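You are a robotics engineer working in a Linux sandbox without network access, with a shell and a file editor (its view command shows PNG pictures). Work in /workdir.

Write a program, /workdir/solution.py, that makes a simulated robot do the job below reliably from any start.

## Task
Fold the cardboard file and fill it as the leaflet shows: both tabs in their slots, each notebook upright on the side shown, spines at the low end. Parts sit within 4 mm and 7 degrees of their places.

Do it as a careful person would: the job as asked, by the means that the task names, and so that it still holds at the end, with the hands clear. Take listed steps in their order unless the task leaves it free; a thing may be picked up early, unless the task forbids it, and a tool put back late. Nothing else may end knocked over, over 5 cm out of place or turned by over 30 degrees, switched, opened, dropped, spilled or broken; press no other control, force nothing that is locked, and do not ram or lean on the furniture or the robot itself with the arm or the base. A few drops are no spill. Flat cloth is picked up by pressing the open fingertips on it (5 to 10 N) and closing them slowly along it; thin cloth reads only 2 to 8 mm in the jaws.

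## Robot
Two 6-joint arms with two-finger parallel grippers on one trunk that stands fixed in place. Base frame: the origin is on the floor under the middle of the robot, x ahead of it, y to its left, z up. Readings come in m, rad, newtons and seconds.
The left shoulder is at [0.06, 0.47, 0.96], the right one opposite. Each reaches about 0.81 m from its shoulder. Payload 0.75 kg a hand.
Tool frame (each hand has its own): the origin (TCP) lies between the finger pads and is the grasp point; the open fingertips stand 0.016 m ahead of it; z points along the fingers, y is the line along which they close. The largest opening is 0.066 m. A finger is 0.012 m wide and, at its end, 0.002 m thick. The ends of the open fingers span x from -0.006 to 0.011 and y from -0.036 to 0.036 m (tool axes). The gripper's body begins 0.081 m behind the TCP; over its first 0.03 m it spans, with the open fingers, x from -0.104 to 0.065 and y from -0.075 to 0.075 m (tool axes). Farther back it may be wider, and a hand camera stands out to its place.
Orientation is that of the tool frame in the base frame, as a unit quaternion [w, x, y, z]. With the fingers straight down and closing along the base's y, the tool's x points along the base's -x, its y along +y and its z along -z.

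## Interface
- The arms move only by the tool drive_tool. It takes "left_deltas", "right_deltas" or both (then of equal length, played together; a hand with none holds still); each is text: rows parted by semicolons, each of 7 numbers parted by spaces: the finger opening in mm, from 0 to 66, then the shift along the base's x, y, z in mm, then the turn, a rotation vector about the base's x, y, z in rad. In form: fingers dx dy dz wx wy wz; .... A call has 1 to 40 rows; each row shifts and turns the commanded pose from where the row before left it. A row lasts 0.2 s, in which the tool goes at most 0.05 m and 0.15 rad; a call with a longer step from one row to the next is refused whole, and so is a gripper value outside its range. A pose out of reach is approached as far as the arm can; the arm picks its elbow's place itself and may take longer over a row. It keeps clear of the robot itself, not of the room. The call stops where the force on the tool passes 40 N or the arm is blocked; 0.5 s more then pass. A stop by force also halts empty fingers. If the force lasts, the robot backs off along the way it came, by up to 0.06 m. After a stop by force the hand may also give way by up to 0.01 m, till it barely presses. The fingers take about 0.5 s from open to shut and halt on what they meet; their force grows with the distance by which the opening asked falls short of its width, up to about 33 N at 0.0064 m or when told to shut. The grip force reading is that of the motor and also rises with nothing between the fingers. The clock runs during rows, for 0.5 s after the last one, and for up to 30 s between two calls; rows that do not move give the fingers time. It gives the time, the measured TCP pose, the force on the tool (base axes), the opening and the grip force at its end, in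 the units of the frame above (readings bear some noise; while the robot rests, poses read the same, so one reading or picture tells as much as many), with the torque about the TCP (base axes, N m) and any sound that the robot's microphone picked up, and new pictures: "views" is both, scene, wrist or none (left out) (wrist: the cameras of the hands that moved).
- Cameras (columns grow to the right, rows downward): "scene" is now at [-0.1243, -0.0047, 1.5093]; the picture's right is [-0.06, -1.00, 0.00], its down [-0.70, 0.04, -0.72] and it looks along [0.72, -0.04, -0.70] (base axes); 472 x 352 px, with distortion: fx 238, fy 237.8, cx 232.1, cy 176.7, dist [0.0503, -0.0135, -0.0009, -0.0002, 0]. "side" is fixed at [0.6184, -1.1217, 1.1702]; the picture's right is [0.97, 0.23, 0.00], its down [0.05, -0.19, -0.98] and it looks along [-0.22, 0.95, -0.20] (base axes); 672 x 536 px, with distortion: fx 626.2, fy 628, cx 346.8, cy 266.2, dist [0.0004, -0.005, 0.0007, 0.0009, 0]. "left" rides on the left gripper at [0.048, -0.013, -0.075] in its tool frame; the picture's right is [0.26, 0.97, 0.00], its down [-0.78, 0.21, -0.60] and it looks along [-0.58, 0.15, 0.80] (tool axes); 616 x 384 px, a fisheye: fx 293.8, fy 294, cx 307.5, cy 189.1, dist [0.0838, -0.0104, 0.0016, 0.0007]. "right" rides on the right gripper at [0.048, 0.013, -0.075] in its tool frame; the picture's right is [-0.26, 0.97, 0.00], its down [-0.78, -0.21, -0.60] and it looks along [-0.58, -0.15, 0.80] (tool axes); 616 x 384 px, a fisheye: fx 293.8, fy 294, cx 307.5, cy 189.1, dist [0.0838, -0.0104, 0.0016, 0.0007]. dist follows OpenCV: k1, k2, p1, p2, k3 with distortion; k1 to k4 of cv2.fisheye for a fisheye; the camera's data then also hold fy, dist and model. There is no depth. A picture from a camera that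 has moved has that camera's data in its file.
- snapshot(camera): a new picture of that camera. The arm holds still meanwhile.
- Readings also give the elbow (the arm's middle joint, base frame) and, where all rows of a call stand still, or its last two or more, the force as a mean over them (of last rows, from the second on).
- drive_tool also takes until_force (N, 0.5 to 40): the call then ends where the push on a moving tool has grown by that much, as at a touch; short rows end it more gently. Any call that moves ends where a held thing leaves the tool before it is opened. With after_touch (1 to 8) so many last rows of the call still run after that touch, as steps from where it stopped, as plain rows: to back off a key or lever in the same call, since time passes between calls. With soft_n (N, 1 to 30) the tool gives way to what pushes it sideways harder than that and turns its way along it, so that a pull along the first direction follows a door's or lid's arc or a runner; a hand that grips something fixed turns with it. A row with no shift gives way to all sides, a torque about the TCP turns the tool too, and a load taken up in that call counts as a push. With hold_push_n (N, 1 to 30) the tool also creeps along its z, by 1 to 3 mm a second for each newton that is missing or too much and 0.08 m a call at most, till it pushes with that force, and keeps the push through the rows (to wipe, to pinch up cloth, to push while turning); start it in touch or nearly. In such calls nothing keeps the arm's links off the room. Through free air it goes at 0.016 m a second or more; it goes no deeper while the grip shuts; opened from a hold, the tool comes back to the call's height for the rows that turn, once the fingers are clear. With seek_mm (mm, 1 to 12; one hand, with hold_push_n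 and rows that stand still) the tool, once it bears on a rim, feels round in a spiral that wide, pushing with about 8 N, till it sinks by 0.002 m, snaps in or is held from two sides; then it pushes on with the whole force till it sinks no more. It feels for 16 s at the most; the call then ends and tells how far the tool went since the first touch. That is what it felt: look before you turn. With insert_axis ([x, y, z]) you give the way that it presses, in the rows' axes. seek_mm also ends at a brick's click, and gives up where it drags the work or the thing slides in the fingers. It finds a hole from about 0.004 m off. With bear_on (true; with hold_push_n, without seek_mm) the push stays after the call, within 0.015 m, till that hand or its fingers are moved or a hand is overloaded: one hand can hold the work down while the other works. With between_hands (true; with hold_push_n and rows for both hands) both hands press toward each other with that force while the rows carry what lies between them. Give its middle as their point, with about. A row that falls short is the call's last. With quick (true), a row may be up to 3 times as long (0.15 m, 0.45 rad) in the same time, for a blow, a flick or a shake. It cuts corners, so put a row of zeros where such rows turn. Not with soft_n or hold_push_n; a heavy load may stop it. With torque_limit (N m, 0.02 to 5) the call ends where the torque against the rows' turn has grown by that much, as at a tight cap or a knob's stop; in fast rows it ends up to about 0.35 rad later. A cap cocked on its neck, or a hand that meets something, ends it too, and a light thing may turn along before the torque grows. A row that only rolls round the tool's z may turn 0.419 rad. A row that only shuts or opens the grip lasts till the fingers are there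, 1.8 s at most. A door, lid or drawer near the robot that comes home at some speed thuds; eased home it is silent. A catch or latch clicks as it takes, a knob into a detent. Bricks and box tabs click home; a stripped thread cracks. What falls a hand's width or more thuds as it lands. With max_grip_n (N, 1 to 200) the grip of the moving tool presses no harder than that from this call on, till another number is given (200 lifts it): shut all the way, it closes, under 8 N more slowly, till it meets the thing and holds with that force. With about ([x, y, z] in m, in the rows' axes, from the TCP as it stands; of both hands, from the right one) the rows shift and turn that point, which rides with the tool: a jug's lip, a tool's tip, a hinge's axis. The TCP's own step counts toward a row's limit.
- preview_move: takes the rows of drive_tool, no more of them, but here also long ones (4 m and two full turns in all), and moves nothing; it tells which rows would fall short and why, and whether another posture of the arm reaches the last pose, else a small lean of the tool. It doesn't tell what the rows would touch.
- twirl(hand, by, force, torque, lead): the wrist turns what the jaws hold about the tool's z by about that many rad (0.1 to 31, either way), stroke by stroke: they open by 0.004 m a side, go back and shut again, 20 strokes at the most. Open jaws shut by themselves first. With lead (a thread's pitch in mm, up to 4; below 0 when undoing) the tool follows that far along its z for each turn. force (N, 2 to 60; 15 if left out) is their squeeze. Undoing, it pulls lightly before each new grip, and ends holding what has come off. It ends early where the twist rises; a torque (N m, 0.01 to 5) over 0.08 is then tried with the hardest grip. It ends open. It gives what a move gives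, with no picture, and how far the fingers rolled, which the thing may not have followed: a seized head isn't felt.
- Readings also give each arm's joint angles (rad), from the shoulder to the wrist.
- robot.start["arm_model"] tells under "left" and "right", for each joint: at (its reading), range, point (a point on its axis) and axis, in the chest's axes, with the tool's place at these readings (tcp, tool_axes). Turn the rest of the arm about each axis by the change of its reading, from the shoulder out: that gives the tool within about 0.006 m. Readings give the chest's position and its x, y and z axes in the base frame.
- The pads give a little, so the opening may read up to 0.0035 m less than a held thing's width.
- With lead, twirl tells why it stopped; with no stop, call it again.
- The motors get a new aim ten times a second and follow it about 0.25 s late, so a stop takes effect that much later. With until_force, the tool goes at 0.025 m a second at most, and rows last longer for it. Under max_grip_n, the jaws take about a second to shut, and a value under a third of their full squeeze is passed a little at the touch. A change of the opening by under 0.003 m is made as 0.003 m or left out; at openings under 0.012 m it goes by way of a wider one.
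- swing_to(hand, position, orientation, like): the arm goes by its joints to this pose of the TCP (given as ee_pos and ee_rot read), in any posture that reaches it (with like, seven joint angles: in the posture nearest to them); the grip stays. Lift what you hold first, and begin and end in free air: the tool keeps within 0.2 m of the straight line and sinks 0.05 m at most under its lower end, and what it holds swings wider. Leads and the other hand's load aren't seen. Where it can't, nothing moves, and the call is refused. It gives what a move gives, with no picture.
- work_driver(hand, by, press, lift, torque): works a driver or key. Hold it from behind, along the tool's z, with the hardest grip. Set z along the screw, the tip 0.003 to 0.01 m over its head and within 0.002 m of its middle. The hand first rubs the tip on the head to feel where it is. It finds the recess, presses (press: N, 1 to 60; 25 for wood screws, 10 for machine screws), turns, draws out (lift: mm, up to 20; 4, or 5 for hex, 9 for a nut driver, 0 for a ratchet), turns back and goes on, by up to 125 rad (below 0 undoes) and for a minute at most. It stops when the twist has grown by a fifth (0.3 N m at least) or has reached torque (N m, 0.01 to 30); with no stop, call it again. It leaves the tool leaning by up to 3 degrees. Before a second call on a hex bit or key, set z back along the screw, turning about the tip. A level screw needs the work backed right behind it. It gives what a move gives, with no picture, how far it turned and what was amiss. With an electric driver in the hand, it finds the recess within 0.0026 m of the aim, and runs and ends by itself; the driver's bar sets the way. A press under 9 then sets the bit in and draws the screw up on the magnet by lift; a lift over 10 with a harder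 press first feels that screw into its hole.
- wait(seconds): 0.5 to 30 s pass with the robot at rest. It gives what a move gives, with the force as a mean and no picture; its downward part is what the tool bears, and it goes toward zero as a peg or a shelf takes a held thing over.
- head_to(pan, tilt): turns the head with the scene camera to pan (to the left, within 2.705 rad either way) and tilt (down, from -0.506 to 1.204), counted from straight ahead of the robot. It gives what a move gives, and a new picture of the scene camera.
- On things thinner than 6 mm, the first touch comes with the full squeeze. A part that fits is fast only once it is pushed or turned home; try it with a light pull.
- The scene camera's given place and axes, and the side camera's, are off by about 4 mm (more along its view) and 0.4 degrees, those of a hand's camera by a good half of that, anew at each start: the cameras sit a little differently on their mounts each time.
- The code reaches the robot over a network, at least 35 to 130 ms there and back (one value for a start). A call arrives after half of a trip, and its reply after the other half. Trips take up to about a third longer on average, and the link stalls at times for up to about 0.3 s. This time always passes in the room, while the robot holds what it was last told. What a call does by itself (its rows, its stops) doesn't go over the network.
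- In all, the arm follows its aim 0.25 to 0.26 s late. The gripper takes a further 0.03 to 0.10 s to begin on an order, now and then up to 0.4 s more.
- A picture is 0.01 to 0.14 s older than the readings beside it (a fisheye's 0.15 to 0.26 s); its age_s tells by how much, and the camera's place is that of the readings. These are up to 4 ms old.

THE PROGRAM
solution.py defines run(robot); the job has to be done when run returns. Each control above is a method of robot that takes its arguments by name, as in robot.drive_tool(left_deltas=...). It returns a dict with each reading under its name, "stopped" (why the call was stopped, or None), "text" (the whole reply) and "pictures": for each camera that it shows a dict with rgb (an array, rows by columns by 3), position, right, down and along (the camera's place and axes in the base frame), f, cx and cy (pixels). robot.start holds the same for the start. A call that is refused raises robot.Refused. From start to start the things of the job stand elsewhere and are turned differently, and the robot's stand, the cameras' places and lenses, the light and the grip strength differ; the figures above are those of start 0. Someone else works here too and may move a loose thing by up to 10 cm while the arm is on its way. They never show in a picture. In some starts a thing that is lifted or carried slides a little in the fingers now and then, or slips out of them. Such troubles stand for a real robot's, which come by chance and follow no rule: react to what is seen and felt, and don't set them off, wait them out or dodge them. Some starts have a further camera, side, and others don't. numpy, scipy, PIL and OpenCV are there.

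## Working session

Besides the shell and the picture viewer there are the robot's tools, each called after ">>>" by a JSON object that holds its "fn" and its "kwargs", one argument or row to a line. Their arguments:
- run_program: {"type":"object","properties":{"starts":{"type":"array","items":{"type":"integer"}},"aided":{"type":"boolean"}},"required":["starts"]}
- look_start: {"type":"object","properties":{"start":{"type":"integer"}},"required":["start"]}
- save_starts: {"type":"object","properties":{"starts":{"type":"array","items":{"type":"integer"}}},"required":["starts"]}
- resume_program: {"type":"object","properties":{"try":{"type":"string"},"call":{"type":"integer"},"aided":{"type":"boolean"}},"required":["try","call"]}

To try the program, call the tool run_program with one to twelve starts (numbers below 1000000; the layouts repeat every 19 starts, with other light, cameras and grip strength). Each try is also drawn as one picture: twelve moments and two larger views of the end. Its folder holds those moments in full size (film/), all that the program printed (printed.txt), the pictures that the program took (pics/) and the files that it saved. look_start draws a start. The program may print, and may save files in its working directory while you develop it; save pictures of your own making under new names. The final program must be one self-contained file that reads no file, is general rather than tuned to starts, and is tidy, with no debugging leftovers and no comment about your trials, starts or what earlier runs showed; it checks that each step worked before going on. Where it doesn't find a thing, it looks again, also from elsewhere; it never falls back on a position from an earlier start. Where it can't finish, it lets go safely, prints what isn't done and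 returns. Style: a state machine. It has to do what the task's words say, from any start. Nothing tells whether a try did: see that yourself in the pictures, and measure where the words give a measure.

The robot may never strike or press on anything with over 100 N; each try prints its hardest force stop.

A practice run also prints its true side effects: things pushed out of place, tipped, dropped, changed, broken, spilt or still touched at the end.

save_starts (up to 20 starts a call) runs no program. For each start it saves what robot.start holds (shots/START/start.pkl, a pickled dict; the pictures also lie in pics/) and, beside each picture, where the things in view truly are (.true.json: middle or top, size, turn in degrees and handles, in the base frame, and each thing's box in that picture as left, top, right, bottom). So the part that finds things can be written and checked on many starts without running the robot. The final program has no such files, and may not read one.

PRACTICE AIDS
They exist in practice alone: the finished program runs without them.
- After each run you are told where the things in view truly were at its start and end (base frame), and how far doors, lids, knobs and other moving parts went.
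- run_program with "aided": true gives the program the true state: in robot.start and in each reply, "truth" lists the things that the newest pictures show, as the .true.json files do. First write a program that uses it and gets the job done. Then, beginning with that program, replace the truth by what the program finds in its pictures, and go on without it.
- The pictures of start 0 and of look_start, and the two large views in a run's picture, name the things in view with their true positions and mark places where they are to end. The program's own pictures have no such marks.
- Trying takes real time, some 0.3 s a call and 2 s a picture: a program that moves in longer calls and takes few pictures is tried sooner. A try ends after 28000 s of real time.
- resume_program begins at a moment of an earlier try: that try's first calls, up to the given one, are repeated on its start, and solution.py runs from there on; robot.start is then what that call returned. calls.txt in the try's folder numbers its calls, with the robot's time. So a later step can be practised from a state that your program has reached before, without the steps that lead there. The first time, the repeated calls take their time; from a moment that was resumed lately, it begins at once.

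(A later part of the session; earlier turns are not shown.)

```bash
cd /workdir; cat dev/lib.py dev/bot.py dev/blank.py dev/plan.py
```

```text
import numpy as np, pickle, time
from scipy.spatial.transform import Rotation as Ro
def q2R(q): return Ro.from_quat([q[1],q[2],q[3],q[0]]).as_matrix()
def R2q(R):
    q=Ro.from_matrix(R).as_quat(); return [float(q[3]),float(q[0]),float(q[1]),float(q[2])]
def rv(v): return Ro.from_rotvec(v).as_matrix()
def logR(R): return Ro.from_matrix(R).as_rotvec()
def Rx(a): return rv([a,0,0])
def Ry(a): return rv([0,a,0])
def Rz(a): return rv([0,0,a])
def T(R=np.eye(3),p=(0,0,0)):
    M=np.eye(4); M[:3,:3]=R; M[:3,3]=p; return M
def inv(M): return T(M[:3,:3].T,-M[:3,:3].T@M[:3,3])
DOWN=np.diag([-1.,1,-1])
def unit(v): v=np.asarray(v,float); return v/np.linalg.norm(v)
def frame_zy(z,y):
    z=unit(z); y=unit(np.asarray(y,float)-z*np.dot(y,z)); return np.array([np.cross(y,z),y,z]).T
SH={'left':np.array([0.06,0.47,0.96]),'right':np.array([0.06,-0.47,0.96])}
SG={'left':np.array([-1,1,1,-1,1,-1.]),'right':np.ones(6)}
LO=np.array([-3.05,-1.815,0.035,-3.05,-1.83,-3.05]); HI=np.array([3.05,1.22,3.106,3.05,2.199,3.05])
L2=np.hypot(0.3,0.06); A2=np.arctan2(0.06,0.3); L3=0.3; L6=0.1997
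def q6(q7): return np.array([q7[i] for i in (0,1,3,4,5,6)])
def q7(q): return [float(q[0]),float(q[1]),0.0]+[float(x) for x in q[2:]]
def chain(h,q):
    q=q*SG[h]; R1=Rz(q[0]); R2=R1@Ry(q[1]); e=SH[h]+R2@[0.06,0,0.3]; R3=R2@Ry(q[2]); w=e+R3@[0,0,L3]
    R4=R3@Rz(q[3]); R5=R4@Ry(q[4]); R6=R5@Rz(q[5]); p=w+R6@[0,0,L6]
    ax=np.array([[0,0,1.],R1[:,1],R1[:,1],R3[:,2],R4[:,1],R5[:,2]])*SG[h][:,None]
    pts=np.array([SH[h],SH[h],e,w,w,w])
    return T(R6,p),ax,pts
def fk(h,q): return chain(h,q)[0]
def jac(h,q):
    M,ax,pts=chain(h,q); return np.vstack([np.cross(ax,M[:3,3]-pts).T,ax.T])
def ik(h,M):
    w=M[:3,3]-L6*M[:3,2]-SH[h]; d=np.linalg.norm(w)
    c=(d*d-L2*L2-L3*L3)/(2*L2*L3)
    if abs(c)>1: return []
    b=np.arccos(c); a1=np.arctan2(w[1],w[0]); el=np.arctan2(np.hypot(w[0],w[1]),w[2])
    a2=el-np.arctan2(L3*np.sin(b),L2+L3*np.cos(b))-A2; a3=b+A2
    Rw=(Rz(a1)@Ry(a2+a3)).T@M[:3,:3]; out=[]
    for s in (1,-1):
        a5=s*np.arccos(np.clip(Rw[2,2],-1,1)); a4=np.arctan2(s*Rw[1,2],s*Rw[0,2]); a6=np.arctan2(s*Rw[2,1],-s*Rw[2,0])
        q=np.array([a1,a2,a3,a4,a5,a6])*SG[h]
        if np.all(q>LO) and np.all(q<HI): out.append(q)
    return out
def pose(r,h): return T(q2R(r[h+'_ee_rot']),r[h+'_ee_pos'])
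def diff(A,B):
    return np.r_[(A[:3,3]-B[:3,3])*1000,np.degrees(logR(A[:3,:3]@B[:3,:3].T))]
np.set_printoptions(precision=2,suppress=True,linewidth=200)
if __name__=='__main__':
    for s in range(4):
        d=pickle.load(open(f'/workdir/shots/{s}/start.pkl','rb'))
        for h in SH:
            m=d['arm_model'][h]; q=q6(m['at']); M=fk(h,q)
            print(h,diff(M,pose(d,h)),diff(M,T(np.array(m['tool_axes']).T,np.array(m['tcp'])+[0,0,.96])),[x-q for x in ik(h,M)][0])
            p=d['pictures'][h]; C=T(np.array([p['right'],p['down'],p['along']]).T,p['position'])
            print(np.round(inv(pose(d,h))@C,4)[:3].tolist(),p['f'],p['fy'],p['cx'],p['cy'],p['dist'].tolist())
def torque(h,q,com=(-0.015,0,-0.13),mh=0.9):
    M,ax,pts=chain(h,q); g=np.array([0,0,-9.81]); t=np.zeros(6)
    for k,p,m in [(2,.6*pts[2]+.4*pts[1],0.8),(3,.5*pts[3]+.5*pts[2],0.75),(6,M[:3,3]+M[:3,:3]@com,mh)]:
        t[:k]+=(ax[:k]*np.cross(p-pts[:k],g*m)).sum(1)
    return t
def near(h,M,q):
    s=ik(h,M)
    return min(s,key=lambda x:abs(x-q).sum()) if s else None
import sys; sys.path.insert(0,'/workdir/dev')
from lib import *
def interp(A,B,t):
    return T(rv(logR(B[:3,:3]@A[:3,:3].T)*t)@A[:3,:3],A[:3,3]+t*(B[:3,3]-A[:3,3]))
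def camT(p): return T(np.array([p['right'],p['down'],p['along']]).T,p['position'])
SAG=np.array([0,2.9,2.0,10,8,0])*1e-3
COMP=np.array([2.3,2.9,2.0,10,8,0])*1e-3
F0=np.array([3,8,9.5,5,6.5,4.5])*1e-3; F1=np.array([0,1.2,0,0,0,0])*1e-3
OFF5={'left':np.radians([-1.35,0.2,-0.95,3.3,1.65,-0.25]),'right':np.radians([0.2,0.3,0,-1.2,0.1,-0.5])}
class Arm:
    def __init__(s,b,h):
        s.b=b; s.h=h; s.off=np.zeros(6); s.dir=np.zeros(6); s.bias=np.zeros(6); s.load=np.zeros(3); s.cmd=pose(b.last,h); s.goal=s.q(); s.open=b.last[h+'_opening']*1000
    def q(s):
        q=q6(s.b.last[s.h+'_joint angles']); J=jac(s.h,q)[:3]; e=np.array(s.b.last[s.h+'_ee_pos'])-fk(s.h,q)[:3,3]
        return q+np.linalg.solve(J.T@J+np.eye(6)*0.02,J.T@e)
    def pose(s): return fk(s.h,s.q()+s.off)
    def aim(s): return fk(s.h,s.goal+s.off)
    def force(s): return np.array(s.b.last[s.h+'_ft_force'])
    def ff(s,q,d):
        t=torque(s.h,q); tl=jac(s.h,q)[:3].T@s.load; k=0.6*np.clip(tl/3,-1,1); d=k+(1-abs(k))*d; return q-SAG*t+COMP*tl+d*(F0+F1*abs(t+tl))+s.bias
    def path(s,goals,v=0.02,w=0.1):
        A=s.aim(); out=[]
        for B in goals:
            n=max(1,int(np.ceil(max(np.linalg.norm(B[:3,3]-A[:3,3])/v,np.linalg.norm(logR(B[:3,:3]@A[:3,:3].T))/w))))
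            out+=[interp(A,B,(i+1)/n) for i in range(n)]; A=B
        return out
    def rows(s,path,op):
        rows=[]; op=np.broadcast_to(s.open if op is None else op,len(path))
        for M,o in zip(path,op):
            q=near(s.h,M,s.goal+s.off)
            if q is None: raise RuntimeError('no ik %s %s'%(s.h,M[:3,3]))
            q=q-s.off; s.dir=np.clip(s.dir+(q-s.goal)/0.0015,-1,1); s.goal=q
            C=fk(s.h,s.ff(q,s.dir)); d=C[:3,3]-s.cmd[:3,3]; a=logR(C[:3,:3]@s.cmd[:3,:3].T)
            k=min(1,0.049/max(np.linalg.norm(d),1e-9),0.148/max(np.linalg.norm(a),1e-9)); d*=k; a*=k
            s.cmd=T(rv(a)@s.cmd[:3,:3],s.cmd[:3,3]+d); rows.append([o,*d*1000,*a]); s.open=o
        return rows
    def swing(s,M,q=None):
        if q is None:
            qs=sorted(ik(s.h,M),key=lambda q:abs(q[3])+0.3*abs(q[5])); q=qs[0]
        q=q-s.off; s.dir=np.clip((q-s.q())/0.01,-1,1); s.goal=q; qc=s.ff(q,s.dir); s.cmd=fk(s.h,qc)
        s.b.last=s.b.r.swing_to(hand=s.h,position=s.cmd[:3,3].tolist(),orientation=R2q(s.cmd[:3,:3]),like=q7(qc))
    def move(s,*goals,op=None,v=0.02,w=0.1,**kw):
        import re
        path=s.path(goals,v,w); op=np.broadcast_to(s.open if op is None else op,len(path)); i=0
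        while i<len(path):
            r=s.b.play({s.h:s.rows(path[i:i+40],op[i:i+40])},**kw)
            if r['stopped'] and 'left the tool' in r['text']: i+=int(re.search(r'stopped in row (\d+)',r['text'])[1]); i=min(i,len(path)-1) if s.b.n%50 else i
            elif r['stopped']: break
            else: i+=40
        return r
    def fix(s,n=2,tol=0.0012):
        for i in range(n):
            M=s.aim(); 
            if np.linalg.norm(s.pose()[:3,3]-M[:3,3])<tol: break
            q=s.q(); e=s.goal-q; same=e*s.dir>0
            s.bias+=np.where(same,e,0.5*e*0); s.dir=np.where(same|(abs(e)<0.0015),s.dir,np.sign(e)); s.bias-=np.where(~same&(abs(e)>=0.0015),0,0)
            s.move(M)
    def press(s,f,n=4):
        f=np.array(f,float); rows=[]; M=s.aim(); f0=s.load.copy(); tl=jac(s.h,s.goal)[:3].T@(f-f0); d0=s.dir.copy()
        d1=np.where(abs(COMP*tl)>0.001,np.sign(tl),d0)
        for i in range(n):
            s.load=f0+(f-f0)*(i+1)/n; s.dir=d0+(d1-d0)*(i+1)/n; rows+=s.rows([M],None)
        return s.b.play({s.h:rows})
    def grip(s,op,**kw): s.open=op; return s.b.play({s.h:[[op,0,0,0,0,0,0]]},**kw)
    def err(s): return diff(s.pose(),s.aim())
class Bot:
    def __init__(s,robot,off=None):
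        s.r=robot; s.last=robot.start; s.shots=[]; s.arm={h:Arm(s,h) for h in SH}; s.L=s.arm['left']; s.R=s.arm['right']; s.out=open('out.txt','w',buffering=1); s.n=0
        if off:
            for h in SH: s.arm[h].off=off[h]
    def mark(s,name,**extra):
        s.wait(0.5); n=s.r._n
        pickle.dump(({h:{k:v for k,v in vars(a).items() if k!='b'} for h,a in s.arm.items()},extra),open(name+'.mark','wb')); s.pr('MARK',name,n,s.last['time_s'])
    def load(s,run,name):
        import glob
        st,extra=pickle.load(open(glob.glob('/workdir/runs/%s*/%s.mark'%(run,name))[0],'rb'))
        for h in st: vars(s.arm[h]).update(st[h])
        return extra
    def pr(s,*a): print(*a,file=s.out)
    def play(s,rows,**kw):
        n=max(len(r) for r in rows.values())
        rows={h:r+[[r[-1][0],0,0,0,0,0,0]]*(n-len(r)) for h,r in rows.items()}
        for i in range(0,n,40):
            txt={h+'_deltas':'; '.join('%.1f %.3f %.3f %.3f %.6f %.6f %.6f'%tuple(r) for r in rr[i:i+40]) for h,rr in rows.items()}
            s.last=s.r.drive_tool(**txt,**kw); s.n+=1
            extra=[l for l in s.last['text'].split('\n') if not l.startswith(('time_s','left_','right_','chest','head','stops so')) and 'joints allow' not in l]
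            if extra: s.pr('  TEXT',extra)
            if s.last['stopped']:
                for h in rows:
                    a=s.arm[h]; a.cmd=pose(s.last,h); a.goal=a.q()
                break
        return s.last
    def wait(s,t=0.5): s.last=s.r.wait(seconds=t)
    def snap(s,cam):
        r=s.r.snapshot(camera=cam); s.shots.append((cam,{**s.last,**r})); s.truth={t['name'].replace('cardboard file','').strip():t for t in r.get('truth',[])}; return r['pictures'][cam]
    def angles(s,tag='',cam='side'):
        s.snap(cam); t=s.truth; ab=lambda n:''.join(w[0] for w in n.split())
        s.pr(tag,{ab(n):round(x['now']) for n,x in t.items() if 'now' in x and abs(x['now'])>0.6},(t['']['centre'],t['']['yaw'],t['']['tilt']) if '' in t else None)
    def save(s): pickle.dump((None,s.shots,s.r.start),open('log.pkl','wb'))
def tool(F,p,z,y,tip=(0,0,0.016)):
    R=F[:3,:3]@frame_zy(z,y); return T(R,F[:3,:3]@(np.array(p)/1000)+F[:3,3]-R@np.array(tip))
def dirv(az,pitch): az,pitch=np.radians([az,pitch]); return np.array([np.cos(az)*np.cos(pitch),np.sin(az)*np.cos(pitch),-np.sin(pitch)])
def local(F,M,tip=(0,0,0.016)): return (inv(F)@M@np.r_[tip,1])[:3]*1000
def touch(b,A,P,z,F,tip=(0,0,0.016),step=2.5,verbose=False):
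    A.move(P(z),v=0.008); z0=local(F,A.pose(),tip)[2]-z; prev=z0
    while z>-15:
        z-=step; A.move(P(z),v=0.005); m=local(F,A.pose(),tip)[2]
        if m-z-z0>2.0: break
    b.pr('touch',A.h,'cmd',z,'meas',local(F,A.pose(),tip),'contact cmd',m-z0,A.force()); return m-z0

def trueF(b):
    from fit0 import file_true
    F=file_true({('cardboard file '+k).strip():v for k,v in b.truth.items()}); F[2,3]=0.74; return F
def hinge(p,axis,a): return T(p=np.array(p)/1000)@T(rv(np.radians(a)*np.array(axis,float)))@T(p=-np.array(p)/1000)
def pt(M,p): return (M@np.r_[np.array(p)/1000,1])[:3]*1000
def track(h,path,q0):
    qs=[q0]
    for M in path:
        q=near(h,M,qs[-1])
        if q is None or abs(q-qs[-1]).max()>0.6: return None
        qs.append(q)
    return np.array(qs)
def dense(goals,v=0.02,w=0.1):
    out=[goals[0]]; A=goals[0]
    for B in goals[1:]:
        n=max(1,int(np.ceil(max(np.linalg.norm(B[:3,3]-A[:3,3])/v,np.linalg.norm(logR(B[:3,:3]@A[:3,:3].T))/w))))
        out+=[interp(A,B,(i+1)/n) for i in range(n)]; A=B
    return out
FLIP=T(Rz(np.pi))
def options(h,goals,flips=(0,1)):
    out=[]
    for f in flips:
        path=dense([M@FLIP if f else M for M in goals])
        for q0 in ik(h,path[0]):
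            qs=track(h,path,q0)
            if qs is not None: out.append((round(float(min((qs-LO).min(),(HI-qs).min(),abs(qs[:,4]).min(),qs[:,2].min()-0.3)),2),f,q0))
    return sorted(out,key=lambda o:-o[0])
from bot import *
# name: parent, hinge point, axis, outline (flat, mm)
def strip(x0,x1,w0,w1): return [(x0,-w0),(x1,-w1),(x1,w1),(x0,w0)]
PAN={'base':(None,None,None,strip(-97.3,97.2,31.5,31.5))}
for n,s in (('f',-1),('s',1)):
    m=lambda o:[(x,s*y) for x,y in o]
    PAN[n+'s']=('base',(0,s*31.5),(s,0,0),m([(-94,31.5),(-94,89.3),(58.5,152.7),(94,152.7),(94,31.5)]))
    PAN[n+'ste']=(n+'s',(94,0),(0,-1,0),m([(94,35),(94,149.5),(121.5,138.7),(121.5,39),(117.5,35)]))
    PAN[n+'sle']=(n+'s',(-94,0),(0,1,0),m([(-94,35),(-94,87.5),(-121.4,75.5),(-121.4,39),(-117.5,35)]))
for n,s,x in (('t',1,(97.2,218.1,225,343.8)),('l',-1,(-97.3,-155.4,-162.2,-218.3))):
    PAN[n+'ow']=('base',(x[0],0),(0,-s,0),strip(x[0],x[1],33,33))
    PAN[n+'wt']=(n+'ow',(x[1],0),(0,-s,0),strip(x[1],x[2],28.7,28.7))
    PAN[n+'iw']=(n+'wt',(x[2],0),(0,-s,0),strip(x[2],x[3],28.8,25.6))
def frame(name,ang):
    par,p,ax,_=PAN[name]
    if par is None: return np.eye(4)
    return frame(par,ang)@hinge((*p,1.5),ax,ang.get(name,0))
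ab=lambda n:''.join(w[0] for w in n.split())
def state(b,cam='side'):
    """true base frame and hinge angles from the aid"""
    b.snap(cam); ang=dict(getattr(b,'ang',{})); t=b.truth
    ang.update({ab(n):x['now'] for n,x in t.items() if 'now' in x}); b.ang=ang
    A=[];B=[];U=[];V=[]
    for n,x in t.items():
        k=ab(n) or 'base'
        if k not in PAN or 'leaflet' in n: continue
        if k=='base': A.append([0,0,1.5]); B.append(x['centre'])
        else:
            par,p,ax,o=PAN[k]; M=frame(k,ang); U.append(M[:3,:3]@ax); V.append(x['axis'])
            if k in PIV: A.append(pt(M,PIV[k])); B.append(x['pivot'])
    A=np.array(A)/1000; B=np.array(B); a0,b0=A.mean(0),B.mean(0)
    R=Ro.align_vectors(np.vstack([B-b0,0.1*np.array(V)]),np.vstack([A-a0,0.1*np.array(U)]))[0].as_matrix()
    return T(R,b0-R@a0),ang
PIV={k:(*v[1],1.5) for k,v in PAN.items() if v[0]}
PIV.update(fste=(94,-92.8,1.5),sste=(94,92.8,1.5),fsle=(-94,-61.2,1.5),ssle=(-94,61.2,1.5))
def G(p,z,y=(0,0,1),tip=0.016): return tool(np.eye(4),p,z,y,(0,0,tip))
def show(b,tag):
    F,ang=state(b); b.pr(tag,{k:round(v) for k,v in ang.items() if abs(v)>0.7},(F[:3,3]*1000).round(0),Ro.from_matrix(F[:3,:3]).as_euler('ZYX',degrees=True).round(0),'op %.1f'%(b.last['left_opening']*1000),b.L.force()); return F,ang
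def start(b,A,goals,flips=(0,1),up=0.0):
    """pick the wrist posture for a path, swing to its first pose; gives the flip"""
    o=options(A.h,goals,flips); b.pr('opts',[(x[0],x[1]) for x in o]); X=FLIP if o[0][1] else np.eye(4)
    A.swing(goals[0]@X,o[0][2]); return X
def back(M,d): return M@T(p=(0,0,-d/1000))
def up(M,d): return T(p=(0,0,d/1000))@M
def place(x,y,yaw): return T(Rz(np.radians(yaw)),(x,y,0.74))
def under(M,q,op,z=4.0):
    """same orientation, with the lower fingertip at world point q, z mm over the table"""
    n=M[:3,1]*np.sign(M[2,1]); tip=np.array([q[0],q[1],0.74+z/1000]); return T(M[:3,:3],tip+n*op/2000-M[:3,2]*0.016)
def ear(b,name,F,a,W,q,gam,t0=40,t1=135,W2=None):
    L=b.L; e=1 if name[2]=='t' else -1; s=1 if name[0]=='s' else -1
    g=G((e*q[0],s*q[1],1.5),(-e*np.cos(np.radians(gam)),-s*np.sin(np.radians(gam)),0))
    P=lambda F,t:F@frame(name,{**a,name:t})@g
    U=under(P(F,t0),pt(F@frame(name,a),(e*(q[0]+4),s*(q[1]+2),0))/1000,26); h=unit(U[:3,2]*[1,1,0])
    U0=T(p=-0.03*h)@U
    X=start(b,L,[up(U0,70),U0,U,P(F,t0),P(W,t0),P(W,90),P(W,t1)]); g=g@X; U=U@X; U0=U0@X
    L.move(U0,op=26); L.move(U,v=0.008); show(b,'under')
    L.move(*[interp(U,P(F,t0),k) for k in (.25,.5,.75,1,1,1)],op=[20,14,8,0,0,0],v=1); show(b,'grip')
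    L.move(P(W,t0))
    for t in (70,100,120,t1):
        L.move(P(W,t-10),P(W,t)); show(b,'fold %d'%t)
    b.wait(2); L.move(P(W,110),P(W,85),*([P(W2,85)] if W2 is not None else [])); L.grip(24); L.move(back(L.aim(),70)); return show(b,'free')
from blank import *
def vik(h,M):
    """joints (2 branches, ..., 6), elbow, wrist, reach margin"""
    R=M[...,:3,:3]; wr=M[...,:3,3]-L6*R[...,2]; w=wr-SH[h]; d2=(w*w).sum(-1)
    b=np.arccos(np.clip((d2-L2*L2-L3*L3)/(2*L2*L3),-1,1)); a1=np.arctan2(w[...,1],w[...,0]); el=np.arctan2(np.hypot(w[...,0],w[...,1]),w[...,2])
    e=el-np.arctan2(L3*np.sin(b),L2+L3*np.cos(b)); a2=e-A2; a3=b+A2; c1,s1,c,s=np.cos(a1),np.sin(a1),np.cos(a2+a3),np.sin(a2+a3)
    B=np.stack([np.stack([c1*c,s1*c,-s],-1),np.stack([-s1,c1,0*s],-1),np.stack([c1*s,s1*s,c],-1)],-2); W=B@R
    q=np.stack([np.stack([a1,a2,a3,np.arctan2(k*W[...,1,2],k*W[...,0,2]),k*np.arccos(np.clip(W[...,2,2],-1,1)),np.arctan2(k*W[...,2,1],-k*W[...,2,0])],-1) for k in (1,-1)])*SG[h]
    return q,SH[h]+L2*np.stack([c1*np.sin(e),s1*np.sin(e),np.cos(e)],-1),wr,b
BALL=np.array([(0,-.055,-.095,.026),(0,.055,-.095,.026),(0,0,-.095,.026),(-.08,0,-.1,.03),(.048,0,-.078,.022),(0,0,-.14,.04),(0,0,-.2,.045),(0,0,-.045,.028)])
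def boxd(P,B,half):
    Q=abs((P-B[:3,3])@B[:3,:3])-half
    return np.linalg.norm(np.maximum(Q,0),axis=-1)+np.minimum(Q.max(-1),0)
PLAT=(T(p=(-0.1,0,0.7)),np.array([.275,.62,.13]))
def score(h,M,obs):
    """M (...,n,4,4) -> margin (2,...) in rad; 20 mm of room counts 0.3"""
    q,el,wr,b=vik(h,M)
    m=np.minimum(0.1+np.minimum(q-LO,HI-q).min(-1),np.minimum(abs(q[...,4]),b-0.25)).min(-1)
    m=np.where(abs(np.diff(q,axis=-2)).max((-1,-2))>1.0,-1,m)
    P=np.einsum('...ij,kj->...ki',M[...,:3,:3],BALL[:,:3])+M[...,None,:3,3]
    P=np.concatenate([P,np.stack([wr+(el-wr)*t for t in (.25,.5)],-2)],-2); r=np.r_[BALL[:,3],.04,.04]
    d=np.min([boxd(P,*o) for o in obs+[PLAT]]+[np.hypot(*(P[...,:2]-SH[h][:2]).T).T-0.09+np.maximum(P[...,2]-1.0,0)],0)-r
    return np.minimum(m,15*d.min((-1,-2))),(P[...,2]-0.74-r)[...,:7].min((-1,-2)),q
def outline(a): return np.array([pt(frame(k,a),(*p,1.5)) for k,v in PAN.items() for p in v[3]])/1000
def room(W,a,obs):
    P=np.einsum('...ij,kj->...ki',W[...,:3,:3],outline(a))+W[...,None,:3,3]
    return np.min([boxd(P,*o) for o in obs+[PLAT]],0).min(-1)
OBS5=[(T(Rz(np.radians(-100))@Rx(np.radians(-28)),(0.715,0.017,0.873)),np.array([.21,.01,.15])),(T(Rz(np.radians(-5)),(0.374,-0.331,0.85)),np.array([.085,.085,.11])),(T(p=(0.8,0.4,0.76)),np.array([.1,.12,.02]))]
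GRID=np.array([place(x,y,t) for x in np.arange(.26,.56,.025) for y in np.arange(0.1,.43,.025) for t in range(-140,-19,10)])
def best_place(goals,a,obs=OBS5,h='left',F=None):
    path=np.array(dense(goals,0.04,0.2)); Ws=GRID[room(GRID,a,obs)>0.025]
    s=np.array([score(h,Ws[:,None]@(path@X),obs)[0] for X in (np.eye(4),FLIP)]).max((0,1)); c=np.minimum(s,0.45)
    if F is not None: c=c-0.5*np.linalg.norm(Ws[:,:3,3]-F[:3,3],axis=1)-0.1*np.linalg.norm(Ws[:,:3,0]-F[:3,0],axis=1)
    k=c.argmax(); return Ws[k],s[k],(s>0.25).sum()
def begin(b,A,goals,obs=OBS5):
    path=np.array(dense(goals,0.04,0.2)); r=[score(A.h,path@X,obs) for X in (np.eye(4),FLIP)]; s=np.array([x[0] for x in r])
    f,k=np.unravel_index(s.argmax(),s.shape); b.pr('margin %.2f table %.0f'%(s.max(),r[f][1]*1000),f,k); X=FLIP if f else np.eye(4)
    A.swing(goals[0]@X,r[f][2][k,0]); return X
def xyt(W): return np.round([W[0,3],W[1,3],np.degrees(np.arctan2(W[1,0],W[0,0]))],2)
def grasp_path(name,a,q,gam,t0,t1,edge=None):
    """face grip: q flat tip point, gam flat azimuth of the tool"""
    g=G((*q,1.5),(np.cos(np.radians(gam)),np.sin(np.radians(gam)),0)); P=lambda t:frame(name,{**a,name:t})@g
    return [up(back(P(t0),40),60),back(P(t0),40)]+[P(t) for t in np.linspace(t0,t1,5)]
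if __name__=='__main__':
    a=dict(fs=17,ss=17)
    for n,q,gs,t1 in (('ssle',(-101,60),(-35,-20,0),130),('fsle',(-101,-60),(35,20,0),130),('sste',(101,110),(-145,-160,180),130),('fste',(101,-110),(145,160,180),130),('ss',(20,90),(-90,-70),100),('fs',(20,-90),(90,70),100)):
        for g in gs:
            t=time.time(); W,s,k=best_place(grasp_path(n,a,q,g,42,t1),a,F=place(.38,.24,-90)); print(n,g,xyt(W),round(s,2),k,round(time.time()-t,1))
def marg(h,goals,obs=OBS5):
    path=np.array(dense(goals,0.04,0.2)); return max(score(h,path@X,obs)[0].max() for X in (np.eye(4),FLIP))
def foldop(b,name,F,a,q,gam,t0,t1,W=None,W2=None,rel=None,op=26,lift=True,hold=2):
    """q: flat tip point, gam: flat azimuth of the tool"""
    L=b.L; W=F if W is None else W; W2=W if W2 is None else W2; rel=0.62*t1 if rel is None else rel
    d=np.array([np.cos(np.radians(gam)),np.sin(np.radians(gam)),0]); g=G((*q,1.5),d)
    P=lambda F,t:F@frame(name,{**a,name:t})@g
    if lift:
        c=pt(F@frame(name,a),(*(np.array(q)-4*d[:2]),0))/1000; U=under(P(F,t0),c,op,max(4,c[2]*1000-750)); U0=T(p=-0.03*unit(U[:3,2]*[1,1,0]))@U; pre=[up(U0,70),U0,U]
    else: U=P(F,t0); pre=[back(U,60),back(U,30),U]
    X=begin(b,L,pre+[P(F,t0)]+[P(W,t) for t in np.linspace(t0,t1,5)]+[P(W,rel),P(W2,rel),back(P(W2,rel),60)]); g=g@X; U=U@X
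    L.move(pre[1]@X,op=op); L.move(U,v=0.008)
    L.move(*[interp(U,P(F,t0),k) for k in (.25,.5,.75,1,1,1)],op=np.array([.77,.55,.3,0,0,0])*op,v=1); show(b,'grip')
    L.move(P(W,t0)); L.move(*[P(W,t) for t in np.linspace(t0,t1,10)]); show(b,'fold %d'%t1)
    b.wait(hold); L.move(*[P(W,t) for t in np.linspace(t1,rel,5)],P(W2,rel)); L.grip(24); L.move(back(L.aim(),60),up(back(L.aim(),60),40)); return show(b,'free '+name)

def flatten(b,F,X0,half=28):
    L=b.L; P=lambda z:tool(F,(X0,0,z),(0,0,-1),(1,0,0)); X=begin(b,L,[P(80),P(0)])
    L.move(P(50)@X,op=2*half); L.move(P(3)@X,v=0.006); L.press((0,0,-10)); show(b,'pressed'); b.wait(2); L.press((0,0,0)); L.move(P(80)@X); return show(b,'flat')

def jaw(F,a,c):
    """tool with its fingertips at a and c (mm in F)"""
    a,c=np.array(a,float),np.array(c,float); y=unit(c-a); return tool(F,(a+c)/2,np.array([0,0,-1.])+y*y[2],y)
def hook(b,F,H,u,r,d,es,press=18,grip=12,gap=5,zb=0.3):
    """H hinge point (xy), u outward direction, r flap length, d finger A inside the hinge"""
    L=b.L; u=np.r_[unit(u),0]; H=np.r_[H,0.]; Z=np.array([0,0,1.])
    a=H-d*u+3*Z; c=lambda e,g=0:H+(r+g)*(np.cos(np.radians(e))*u+np.sin(np.radians(e))*Z)+zb*Z
    P0=jaw(F,a,c(0,gap)); X=begin(b,L,[up(P0,60),P0]+[jaw(F,a,c(e)) for e in es])
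    L.move(up(P0,15)@X,op=d+r+gap); z=touch(b,L,lambda z:up(P0,z-1.5)@X,9,F); dz=z-1.5; b.pr('dz',dz)
    L.move(up(P0,dz)@X); L.press((0,0,-press)); L.grip(0,max_grip_n=grip); w=b.last['left_opening']*1000; show(b,'hooked')
    for e in es:
        L.move(up(jaw(F,a,c(e)),dz)@X,w=0.04); show(b,'e %d'%e); b.pr('   chord %.1f'%np.linalg.norm(c(e)-a),b.last['left_grasp_force'],L.err())
        if b.last['left_grasp_force']<3: break
    b.wait(2); L.load[:]=0; L.move(up(L.aim(),3),op=min(66,b.last['left_opening']*1000+30)); L.move(up(L.aim(),70)); return show(b,'free')

def hook(b,F,H,u,r,d,es,press=24,sq=4,gap=5,zb=0.0,verbose=True):
    L=b.L; u=np.r_[unit(u),0]; H=np.r_[H,0.]; Z=np.array([0,0,1.])
    a=H-d*u+3*Z; c=lambda e,g=0:H+(r+g)*(np.cos(np.radians(e))*u+np.sin(np.radians(e))*Z)+zb*Z
    P0=jaw(F,a,c(0,gap)); X=begin(b,L,[up(P0,60),P0]+[jaw(F,a,c(e)) for e in es])
    L.move(up(P0,15)@X,op=d+r+gap); z=touch(b,L,lambda z:up(P0,z-1.5)@X,9,F); dz=z-1.5
    L.move(up(P0,dz)@X); L.press((0,0,-press)); L.grip(d+r-sq,max_grip_n=200); w=b.last['left_opening']*1000; show(b,'hooked')
    for e in es:
        L.move(up(jaw(F,a,c(e)),dz)@X,w=0.04,op=np.linalg.norm(c(e)-a)-sq)
        if verbose: show(b,'e %d'%e); b.pr('   chord %.1f'%np.linalg.norm(c(e)-a),b.last['left_grasp_force'],L.err())
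    b.wait(2); L.load[:]=0; L.move(up(L.aim(),3),op=66); L.move(up(L.aim(),70)); return show(b,'free')

def hook(b,F,H,u,r,d,e1,press=24,grip=14,gap=5,zb=0.0,w=0.05):
    L=b.L; u=np.r_[unit(u),0]; H=np.r_[H,0.]; Z=np.array([0,0,1.])
    a=H-d*u+3*Z; c=lambda e,g=0:H+(r+g)*(np.cos(np.radians(e))*u+np.sin(np.radians(e))*Z)+zb*Z
    es=np.linspace(0,e1,6); P0=jaw(F,a,c(0,gap)); X=begin(b,L,[up(P0,60),P0]+[jaw(F,a,c(e)) for e in es])
    op=d+r+gap; L.move(up(P0,15)@X,op=op); L.move(up(P0,1)@X,v=0.004)
    still=lambda o,n:[[o,0,0,0,0,0,0]]*n
    rows=still(op,6)+still(0,1)+L.rows(L.path([up(jaw(F,a,c(e)),1)@X for e in es[1:]],0.02,w),0)+still(0,10)
    t=b.last['time_s']; b.play({'left':rows},hold_push_n=press,max_grip_n=grip); b.pr(len(rows),b.last['time_s']-t,b.last['left_grasp_force'],L.err()); show(b,'hooked')
    L.cmd=pose(b.last,'left'); L.goal=L.q()
    L.grip(66); L.move(up(L.aim(),70)); b.pr(L.err()); return show(b,'free')

def hook(b,F,H,u,r,d,es,press=24,grip=14,gap=5,zb=0.0,verbose=True):
    L=b.L; u=np.r_[unit(u),0]; H=np.r_[H,0.]; Z=np.array([0,0,1.])
    a=H-d*u+3*Z; c=lambda e,g=0:H+(r+g)*(np.cos(np.radians(e))*u+np.sin(np.radians(e))*Z)+zb*Z
    P0=jaw(F,a,c(0,gap)); X=begin(b,L,[up(P0,60),P0]+[jaw(F,a,c(e)) for e in es])
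    L.move(up(P0,15)@X,op=d+r+gap); z=touch(b,L,lambda z:up(P0,z-1.5)@X,9,F); dz=z-1.5
    L.move(up(P0,dz)@X); L.press((0,0,-press)); L.grip(0,max_grip_n=grip); show(b,'hooked')
    for e in es:
        L.move(up(jaw(F,a,c(e)),dz)@X,w=0.04)
        if verbose: show(b,'e %d'%e); b.pr('   chord %.1f'%np.linalg.norm(c(e)-a),b.last['left_grasp_force'],L.err())
        if b.last['left_grasp_force']<3 or b.last['left_opening']<0.01: break
    b.wait(2); L.load[:]=0; L.move(up(L.aim(),5),op=b.last['left_opening']*1000+8); L.move(up(L.aim(),70)); return show(b,'free')

def earop(b,F,name,press=24,grip=14,d=28,gap=7,verbose=True):
    L=b.L; e_=1 if name[2]=='t' else -1; s=1 if name[0]=='s' else -1; r=27.5
    u=np.array([e_,0,0.]); H=np.array([94*e_,s*(95 if e_>0 else 58),0.]); Z=np.array([0,0,1.]); a=H-d*u+3*Z
    c=lambda e,g=0:H+(r+g)*(np.cos(np.radians(e))*u+np.sin(np.radians(e))*Z)-0.5*Z
    P0=jaw(F,a,c(0,gap)); X=begin(b,L,[up(P0,60),P0,jaw(F,a,c(60))]); P=lambda p:up(jaw(F,a,p),1)@X
    say=(lambda t:(show(b,t),b.pr('   ',b.last['left_grasp_force'],L.err()))) if verbose else lambda t:0
    L.move(up(P0,15)@X,op=d+r+gap); L.move(P(c(0,gap)),v=0.004); L.press((0,0,-press))
    L.grip(0,max_grip_n=grip); say('hooked')
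    L.move(P(c(27)),w=0.04); b.wait(1); say('first')
    L.move(P(c(0,gap)),op=d+r+gap,w=0.06); say('back')
    L.grip(0,max_grip_n=grip); L.move(P(c(30)),P(c(60)),w=0.05); say('second')
    v=unit(c(60)-a); ws=[42,37,32,27,22]
    for w in ws:
        L.move(P(a+w*v),op=w-2,max_grip_n=20); say('w %d'%w)
    b.wait(2); L.load[:]=0; L.move(up(P(a+50*v),4),op=50,v=0.005); L.move(up(L.aim(),70)); return show(b,'free')
```

```bash
cd /workdir; cat runs/053_start5/solution.py; cat runs/053_start5/out.txt | sed "s/'//g" | tail -45; ls runs/053_start5 start0/pics
```

```text
import sys; sys.path.insert(0,'/workdir/dev')
from ops import *
def run(robot):
    b=Bot(robot,OFF5); L,R=b.L,b.R
    F,a=show(b,'begin')
    tall=lambda s:lambda a:[ear(a,s,1,138,t0,k) for t0 in (45,55) for k in (20,0,-20,40)]
    F,a=perform(b,F,a,tall(1),verbose=False)
    if a['sste']<60: return
    for s in (1,-1):
        F,a=perform(b,F,a,lambda a:[side(a,s,x,-90*s+g*s,104,t0) for t0 in (55,65) for x,g in ((45,20),(70,0),(45,0),(45,40),(70,-20))],verbose=False)
        if a['fs'[s>0]+'s']<45: return
    b.mark('sides')
    F,a=perform(b,F,a,lambda a:[pitch(a,s,1,66,g,105,t=80) for s in (-1,1) for g in (55,65)])
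    F,a=perform(b,F,a,lambda a:[pitch(a,s,-1,x,g,108,t=80) for x,g in ((0,20),(70,45)) for s in (-1,1)],verbose=False)
    b.mark('walls')
    F,a=perform(b,F,a,lambda a:[curl(a,-1)]); b.mark('lowcurl')
    F,a=perform(b,F,a,lambda a:[pinch(a,-1)]); b.mark('low')
    F,a=perform(b,F,a,lambda a:[curl(a,1)],verbose=False); b.mark('tallcurl')
    F,a=perform(b,F,a,lambda a:[pinch(a,1)]); b.mark('tall')
      tip [-59.6   1.6  60.4] err [ 3.2  1.   2.3 -0.  -0.5 -0.1]
  curl 220 {ssle: 88, low: 88, lwt: 131, liw: 8, fsle: 88, ss: 49, fs: 48, sste: 79, fste: 75, tow: 40} [434. 309. 740.] [-106.   -0.    0.] op 53.4 [ 3.5 -1.   5.4]
      tip [-66.6   1.9  32.6] err [ 1.5  0.6  2.6  0.3 -0.7 -0.3]
  curl 240 {ssle: 84, low: 84, lwt: 151, liw: 3, fsle: 84, ss: 49, fs: 48, sste: 79, fste: 75, tow: 40} [434. 309. 740.] [-106.   -0.    0.] op 53.4 [-1.7 -1.8 14.4]
      tip [-76.7   1.9  25.8] err [ 1.9  0.1  6.2  0.3 -0.4 -0.2]
done {ssle: 75, low: 51, lwt: 84, liw: 1, fsle: 74, ss: 49, fs: 48, sste: 79, fste: 75, tow: 40} [434. 309. 740.] [-106.   -0.    0.] op 66.0 [ 0.1  1.5 -3.8]
MARK lowcurl 123 409.9
variant 0
margin 0.73 0 0
  down {ssle: 74, low: 44, lwt: 137, liw: 5, fsle: 74, ss: 48, fs: 48, sste: 79, fste: 75, tow: 40} [434. 309. 740.] [-106.    0.    0.] op 51.3 [ 2.  -0.5  4. ]
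      tip [-123.     1.    41.5] err [ 0.9 -0.1  0.4 -0.  -0.2 -0.3]
  dragged {ssle: 75, low: 72, lwt: 125, liw: 4, fsle: 75, ss: 48, fs: 48, sste: 79, fste: 75, tow: 38} [426. 283. 740.] [-106.   -0.   -0.] op 51.3 [ 6.1 -1.4 -1.6]
      tip [-88.8   0.6  40.2] err [ 0.   0.9 -1.1  0.2 -0.1  0.2]
  deep {ssle: 75, low: 70, lwt: 141, liw: 6, fsle: 74, ss: 48, fs: 48, sste: 79, fste: 75, tow: 38} [425. 284. 740.] [-106.    0.   -0.] op 48.6 [0.2 0.6 2.7]
      tip [-88.2  -0.1   6.1] err [-1.5  1.  -1.1  0.2  0.2  0.1]
  closing {ssle: 76, low: 74, lwt: 136, liw: 15, fsle: 76, ss: 48, fs: 48, sste: 79, fste: 75, tow: 39} [429. 293. 742.] [-106.    1.   -0.] op 42.2 [-5.8 -0.8  5.2]
      tip [-86.    0.1   4. ] err [-2.2 -2.4 -0.6 -0.3  0.3 -0. ]
  shut {ssle: 83, low: 82, lwt: 9, liw: 153, fsle: 83, ss: 48, fs: 47, sste: 79, fste: 75, tow: 39} [429. 293. 742.] [-106.    1.    0.] op 21.4 [-3.5  1.8  2.6]
      tip [-89.1  -0.2   4.3] err [-1.   1.2 -0.4 -0.   0.2 -0. ]
done {ssle: 71, low: 56, lwt: 59, liw: 100, fsle: 71, ss: 48, fs: 47, sste: 79, fste: 75, tow: 38} [433. 303. 782.] [-106.   26.   -0.] op 29.9 [-1.8  0.2 -4.2]
MARK low 141 428.7
move -0.32 -> [   0.44    0.32 -130.  ] 0.41 135
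margin 0.55 0 0
done {ssle: 75, low: 55, lwt: 56, liw: 78, fsle: 74, ss: 42, fs: 42, sste: 79, fste: 75, tow: 32, twt: -1} [484. 530. 747.] [140.   4.   0.] op 66.0 [-1.5 -0.4 -4. ]
variant 0
margin 0.52 0 0
  TEXT [stopped in row 5 (left hand): the force on the tool passed its limit at 51 N (the readings are from after the stop); the commanded pose is now the measured one]
  TEXT [stopped in row 6 (left hand): the force on the tool passed its limit at 44 N (the readings are from after the stop); the commanded pose is now the measured one]
  TEXT [stopped in row 6 (left hand): the force on the tool passed its limit at 40 N (the readings are from after the stop); the commanded pose is now the measured one]
done {ssle: 75, low: 49, lwt: 55, liw: 77, fsle: 74, ss: 43, fs: 43, sste: 104, fste: 104, tow: 100, twt: 144, tiw: -119} [549. 480. 740.] [143.   0.   0.] op 66.0 [-0.5  0.1  7.4]
MARK tallcurl 167 473.4
variant 0
margin 0.77 0 0
  down {ssle: 75, low: 48, lwt: 54, liw: 77, fsle: 74, ss: 43, fs: 43, sste: 79, fste: 76, tow: 49, twt: 84, tiw: -63} [601. 456. 740.] [-148.    0.   -0.] op 66.0 [2.8 0.6 2.8]
      tip [  52.  -102.7  112.5] err [ 0.3  0.5 -0.4  0.3 -0.2  0. ]
  dragged {ssle: 75, low: 48, lwt: 54, liw: 77, fsle: 74, ss: 43, fs: 43, sste: 79, fste: 76, tow: 49, twt: 84, tiw: -63} [601. 456. 740.] [-148.    0.   -0.] op 66.0 [0.8 0.8 2.5]
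      tip [ 50.6 -99.2  96.8] err [ 0.3  0.5 -0.5  0.3 -0.1 -0. ]
  deep {ssle: 75, low: 48, lwt: 54, liw: 77, fsle: 74, ss: 43, fs: 43, sste: 79, fste: 76, tow: 49, twt: 84, tiw: -63} [601. 456. 740.] [-148.    0.   -0.] op 66.0 [0.9 0.2 2.2]
      tip [ 51.8 -98.5  49.3] err [-0.3 -0.8 -1.   0.4  0.2  0.1]
  closing {ssle: 75, low: 48, lwt: 54, liw: 77, fsle: 74, ss: 43, fs: 48, sste: 79, fste: 76, tow: 47, twt: 83, tiw: -63} [603. 495. 740.] [-131.    0.    0.] op 30.3 [ 6.9 -1.2  3.4]
      tip [ 49.5 -95.8  58.2] err [ 5.3 -2.6  7.4  0.1 -1.6 -1.2]
  shut {ssle: 75, low: 48, lwt: 54, liw: 77, fsle: 74, ss: 43, fs: 55, sste: 79, fste: 76, tow: 47, twt: 83, tiw: -63} [601. 505. 740.] [-128.   -0.   -0.] op 20.1 [ 2.5 -3.1 12.2]
      tip [ 50.4 -87.   68. ] err [ 9.1 -4.3 17.9 -0.2 -3.1 -1.2]
done {ssle: 75, low: 48, lwt: 54, liw: 77, fsle: 74, ss: 43, fs: 51, sste: 79, fste: 76, tow: 46, twt: 82, tiw: -63} [591. 517. 740.] [-124.    0.   -0.] op 30.6 [-0.8 -1.  -3.2]
MARK tall 185 493.3
runs/053_start5:
calls.txt
film
film.png
low.mark
lowcurl.mark
out.txt
pics
printed.txt
sides.mark
solution.py
tall.mark
tallcurl.mark
walls.mark

start0/pics:
000_left.json
000_left.png
000_right.json
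000_right.png
000_scene.json
000_scene.png
000_side.json
000_side.png
```

View /workdir/start0/pics/000_scene.png

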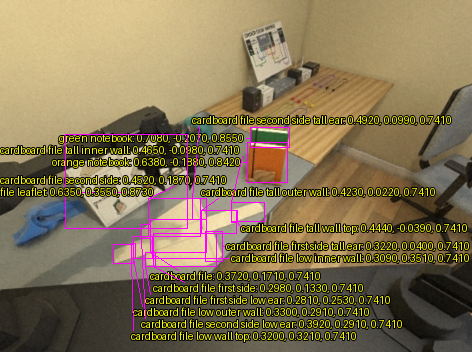

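```bash
cd /workdir; cat runs/029*/solution.py; sed "s/'//g" runs/029*/out.txt | tail -30; cat runs/051*/solution.py;  sed "s/'//g" runs/051*/out.txt | tail -32
```

```text
import sys; sys.path.insert(0,'/workdir/dev')
from plan import *
def run(robot):
    b=Bot(robot,OFF5); L,R=b.L,b.R
    b.load('028','open'); F,a=show(b,'begin'); X=FLIP if (F[:3,0]@L.aim()[:3,1])<0 else np.eye(4)
    def jaws(xo,xi,z): return tool(F,((xo+xi)/2,0,z),(0,0,-1),(1,0,0))
    for xo,xi,z in ((-104,-66,17),(-103,-60,9),(-101,-62,6),(-100,-70,6),(-99,-78,6),(-99,-85,6)):
        L.move(jaws(xo,xi,z)@X,op=xi-xo,v=0.004); show(b,'pinch %d'%xi); b.pr(local(F,L.pose()))
    L.grip(0); F,a=show(b,'shut'); b.mark('shut'); b.snap('left')
    L.grip(20); show(b,'open'); L.grip(50); show(b,'open'); b.mark('open')
begin {liw: 19, low: 81, lwt: 138, fsle: 82, ssle: 81, fs: 37, ss: 38} [406. 272. 740.] [-90.  -0.   0.] op 29.9 [ 0.5 -1.1  2.6]
pinch -66 {liw: 18, low: 81, lwt: 132, fsle: 82, ssle: 81, fs: 37, ss: 38} [406. 272. 740.] [-90.   0.   0.] op 38.1 [-0.4  0.7  2.3]
[-84.11  -0.72  16.03]
pinch -60 {liw: 17, low: 92, lwt: 130, fsle: 92, ssle: 92, fs: 37, ss: 38} [407. 272. 740.] [-90.   0.   0.] op 42.8 [-4.8  4.   2.4]
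[-80.34   1.44   9.46]
pinch -62 {liw: 18, low: 88, lwt: 131, fsle: 88, ssle: 88, fs: 37, ss: 38} [408. 273. 740.] [-91.  -0.   0.] op 39.1 [-3.3  1.8  3.1]
[-79.6    2.35   6.71]
pinch -70 {liw: 67, low: 84, lwt: 99, fsle: 83, ssle: 83, fs: 37, ss: 38} [408. 269. 740.] [-90.  -0.   0.] op 25.2 [ 6.8 -1.5  1.7]
[-83.86   2.22   6.58]
pinch -78 {liw: 82, low: 83, lwt: 89, fsle: 83, ssle: 83, fs: 37, ss: 38} [407. 271. 740.] [-90.  -0.  -0.] op 19.4 [ 3.8 -2.8 -2.1]
[-87.89   1.18   6.02]
  TEXT [heard: click, stopped in row 1 (left hand): the held thing left the tool; the commanded pose is now the measured one]
pinch -85 {liw: 95, low: 81, lwt: 84, fsle: 81, ssle: 81, fs: 37, ss: 38} [407. 269. 740.] [-90.  -0.   0.] op 13.6 [-0.7  0.4 -0.2]
[-90.94   0.74   5.94]
shut {liw: 97, low: 88, lwt: 84, fsle: 88, ssle: 88, fs: 37, ss: 38} [408. 269. 740.] [-90.   0.  -0.] op 8.2 [-0.5  0.  -0.1]
MARK shut 17 359.6
open {liw: 95, low: 80, lwt: 84, fsle: 80, ssle: 80, fs: 37, ss: 38} [408. 269. 740.] [-90.  -0.  -0.] op 20.4 [-1.4  0.4  0.6]
open {liw: 95, low: 80, lwt: 84, fsle: 80, ssle: 80, fs: 37, ss: 38} [408. 269. 740.] [-90.  -0.  -0.] op 50.3 [0.6 0.  0.5]
MARK open 23 362.8
import sys; sys.path.insert(0,'/workdir/dev')
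from ops import *
def run(robot):
    b=Bot(robot,OFF5); L,R=b.L,b.R
    F,a=show(b,'begin')
    tall=lambda s:lambda a:[ear(a,s,1,138,t0,k) for t0 in (45,55) for k in (20,0,-20,40)]
    F,a=perform(b,F,a,tall(1),verbose=False)
    for s in (1,-1):
        F,a=perform(b,F,a,lambda a:[side(a,s,x,-90*s+g*s,104,t0) for t0 in (55,65) for x,g in ((45,20),(70,0),(45,0),(45,40),(70,-20))],verbose=False)
        if a['fs'[s>0]+'s']<45: return
    b.mark('sides')
    F,a=perform(b,F,a,lambda a:[pitch(a,s,-1,x,g,105,t=80) for x,g in ((0,20),(70,45)) for s in (-1,1)])
    F,a=perform(b,F,a,lambda a:[pitch(a,s,1,66,g,105,t=80) for s in (-1,1) for g in (55,65)])
    b.mark('walls')
    F,a=perform(b,F,a,lambda a:[curl(a,1)])
    b.mark('curled')
margin 0.69 0 0
done {ssle: 75, low: 46, fsle: 74, ss: 49, fs: 51, fste: 75} [437. 296. 740.] [-109.    0.    0.] op 65.6 [-1.8  0.  -4.1]
variant 1
margin 0.40 1 0
  grip {ssle: 75, low: 46, fsle: 73, ss: 49, fs: 47, fste: 75} [439. 280. 741.] [-109.    0.    2.] op 2.7 [-2.2  1.1  7.5]
      tip [ 51.5 -98.2  78.5] err [ 0.2 -0.5 -0.1 -0.3 -0.6 -0.1]
  half {ssle: 75, low: 41, fsle: 77, ss: 33, fs: 86, sste: 11, fste: 80, tow: 50} [425. 242. 819.] [-103.   48.   15.] op 2.0 [-10.4   3.   17.2]
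      tip [ 50.6 -35.6 106.4] err [  2.  -11.   18.9  -2.5  -1.3  -0. ]
  TEXT [stopped in row 13 (left hand): the force on the tool passed its limit at 40 N (the readings are from after the stop); the commanded pose is now the measured one]
  pitched {ssle: 75, low: 44, fsle: 75, ss: 16, fs: 59, sste: 48, fste: 89, tow: 89, twt: 2, tiw: 2} [413. 202. 851.] [ 35.  84. 125.] op 2.0 [ 3.2 -8.5  0.1]
      tip [ 52.3 -83.2  91.9] err [0. 0. 0. 0. 0. 0.]
done {ssle: 75, low: 44, fsle: 74, ss: 18, fs: 51, sste: 21, fste: 76, tow: 45} [434. 280. 740.] [-110.   -0.    0.] op 35.7 [-2.8 -0.9 -4.7]
MARK walls 107 388.2
move -0.25 -> [   0.44    0.3  -130.  ] 0.40 147
margin 0.55 0 0
done {ssle: 75, low: 39, fsle: 74, ss: 19, fs: 51, sste: 21, fste: 76, tow: 44} [429. 288. 740.] [-130.    0.   -0.] op 66.0 [-1.8  0.  -3.9]
variant 0
margin 0.36 0 0
  pinched {ssle: 75, low: 39, fsle: 74, ss: 19, fs: 51, sste: 21, fste: 76, tow: 44} [429. 288. 740.] [-130.    0.   -0.] op 52.0 [ 1.8 -8.3 -0.3]
      tip [254.8   1.5 152.6] err [ 0.7 -0.3 -1.6 -0.   0.   0. ]
  bent {ssle: 75, low: 40, fsle: 74, ss: 26, fs: 50, sste: 23, fste: 89, tow: 90, twt: 14, tiw: 14} [435. 295. 741.] [-130.   -0.   -0.] op 52.0 [-6.   2.5 -1.4]
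      tip [ 59.5   0.1 209.9] err [-0.  -0.8  1.1  0.1 -0.3 -0.5]
  curl 180 {ssle: 75, low: 40, fsle: 74, ss: 26, fs: 50, sste: 23, fste: 89, tow: 90, twt: 82, tiw: 11} [438. 299. 740.] [-130.    0.   -0.] op 52.0 [ 2.1 -1.8  4.5]
      tip [  6.7   0.6 122.6] err [ 0.1 -1.2  1.5  0.1  0.  -0.1]
  curl 220 {ssle: 75, low: 40, fsle: 74, ss: 26, fs: 50, sste: 23, fste: 89, tow: 90, twt: 125, tiw: 10} [438. 299. 740.] [-130.   -0.   -0.] op 52.0 [ 1.8 -1.3  3.2]
      tip [29.7  1.3 56.6] err [-0.2 -2.   1.4 -0.1  0.1  0.3]
  curl 250 {ssle: 75, low: 40, fsle: 74, ss: 26, fs: 50, sste: 23, fste: 94, tow: 93, twt: 151, tiw: 4} [435. 292. 740.] [-130.    0.    0.] op 52.4 [ 8.8  3.2 16.2]
      tip [55.8  2.5 30.6] err [ 7.7  2.1  6.4 -0.3 -0.8  1. ]
  back {ssle: 75, low: 40, fsle: 74, ss: 26, fs: 50, sste: 22, fste: 76, tow: 73, twt: 133, tiw: 6} [436. 298. 797.] [-130.  -35.   -1.] op 52.0 [-1.5  0.2 -4.3]
      tip [49.8  0.3 62.9] err [ 1.1  1.2 -1.6  0.3  0.1  0.1]
done {ssle: 75, low: 42, fsle: 74, ss: 25, fs: 49, sste: 21, fste: 76, tow: 65, twt: 90, tiw: 1} [434. 300. 740.] [-130.    0.   -0.] op 66.0 [-0.6  0.7 -3.2]
MARK curled 140 433.8
```

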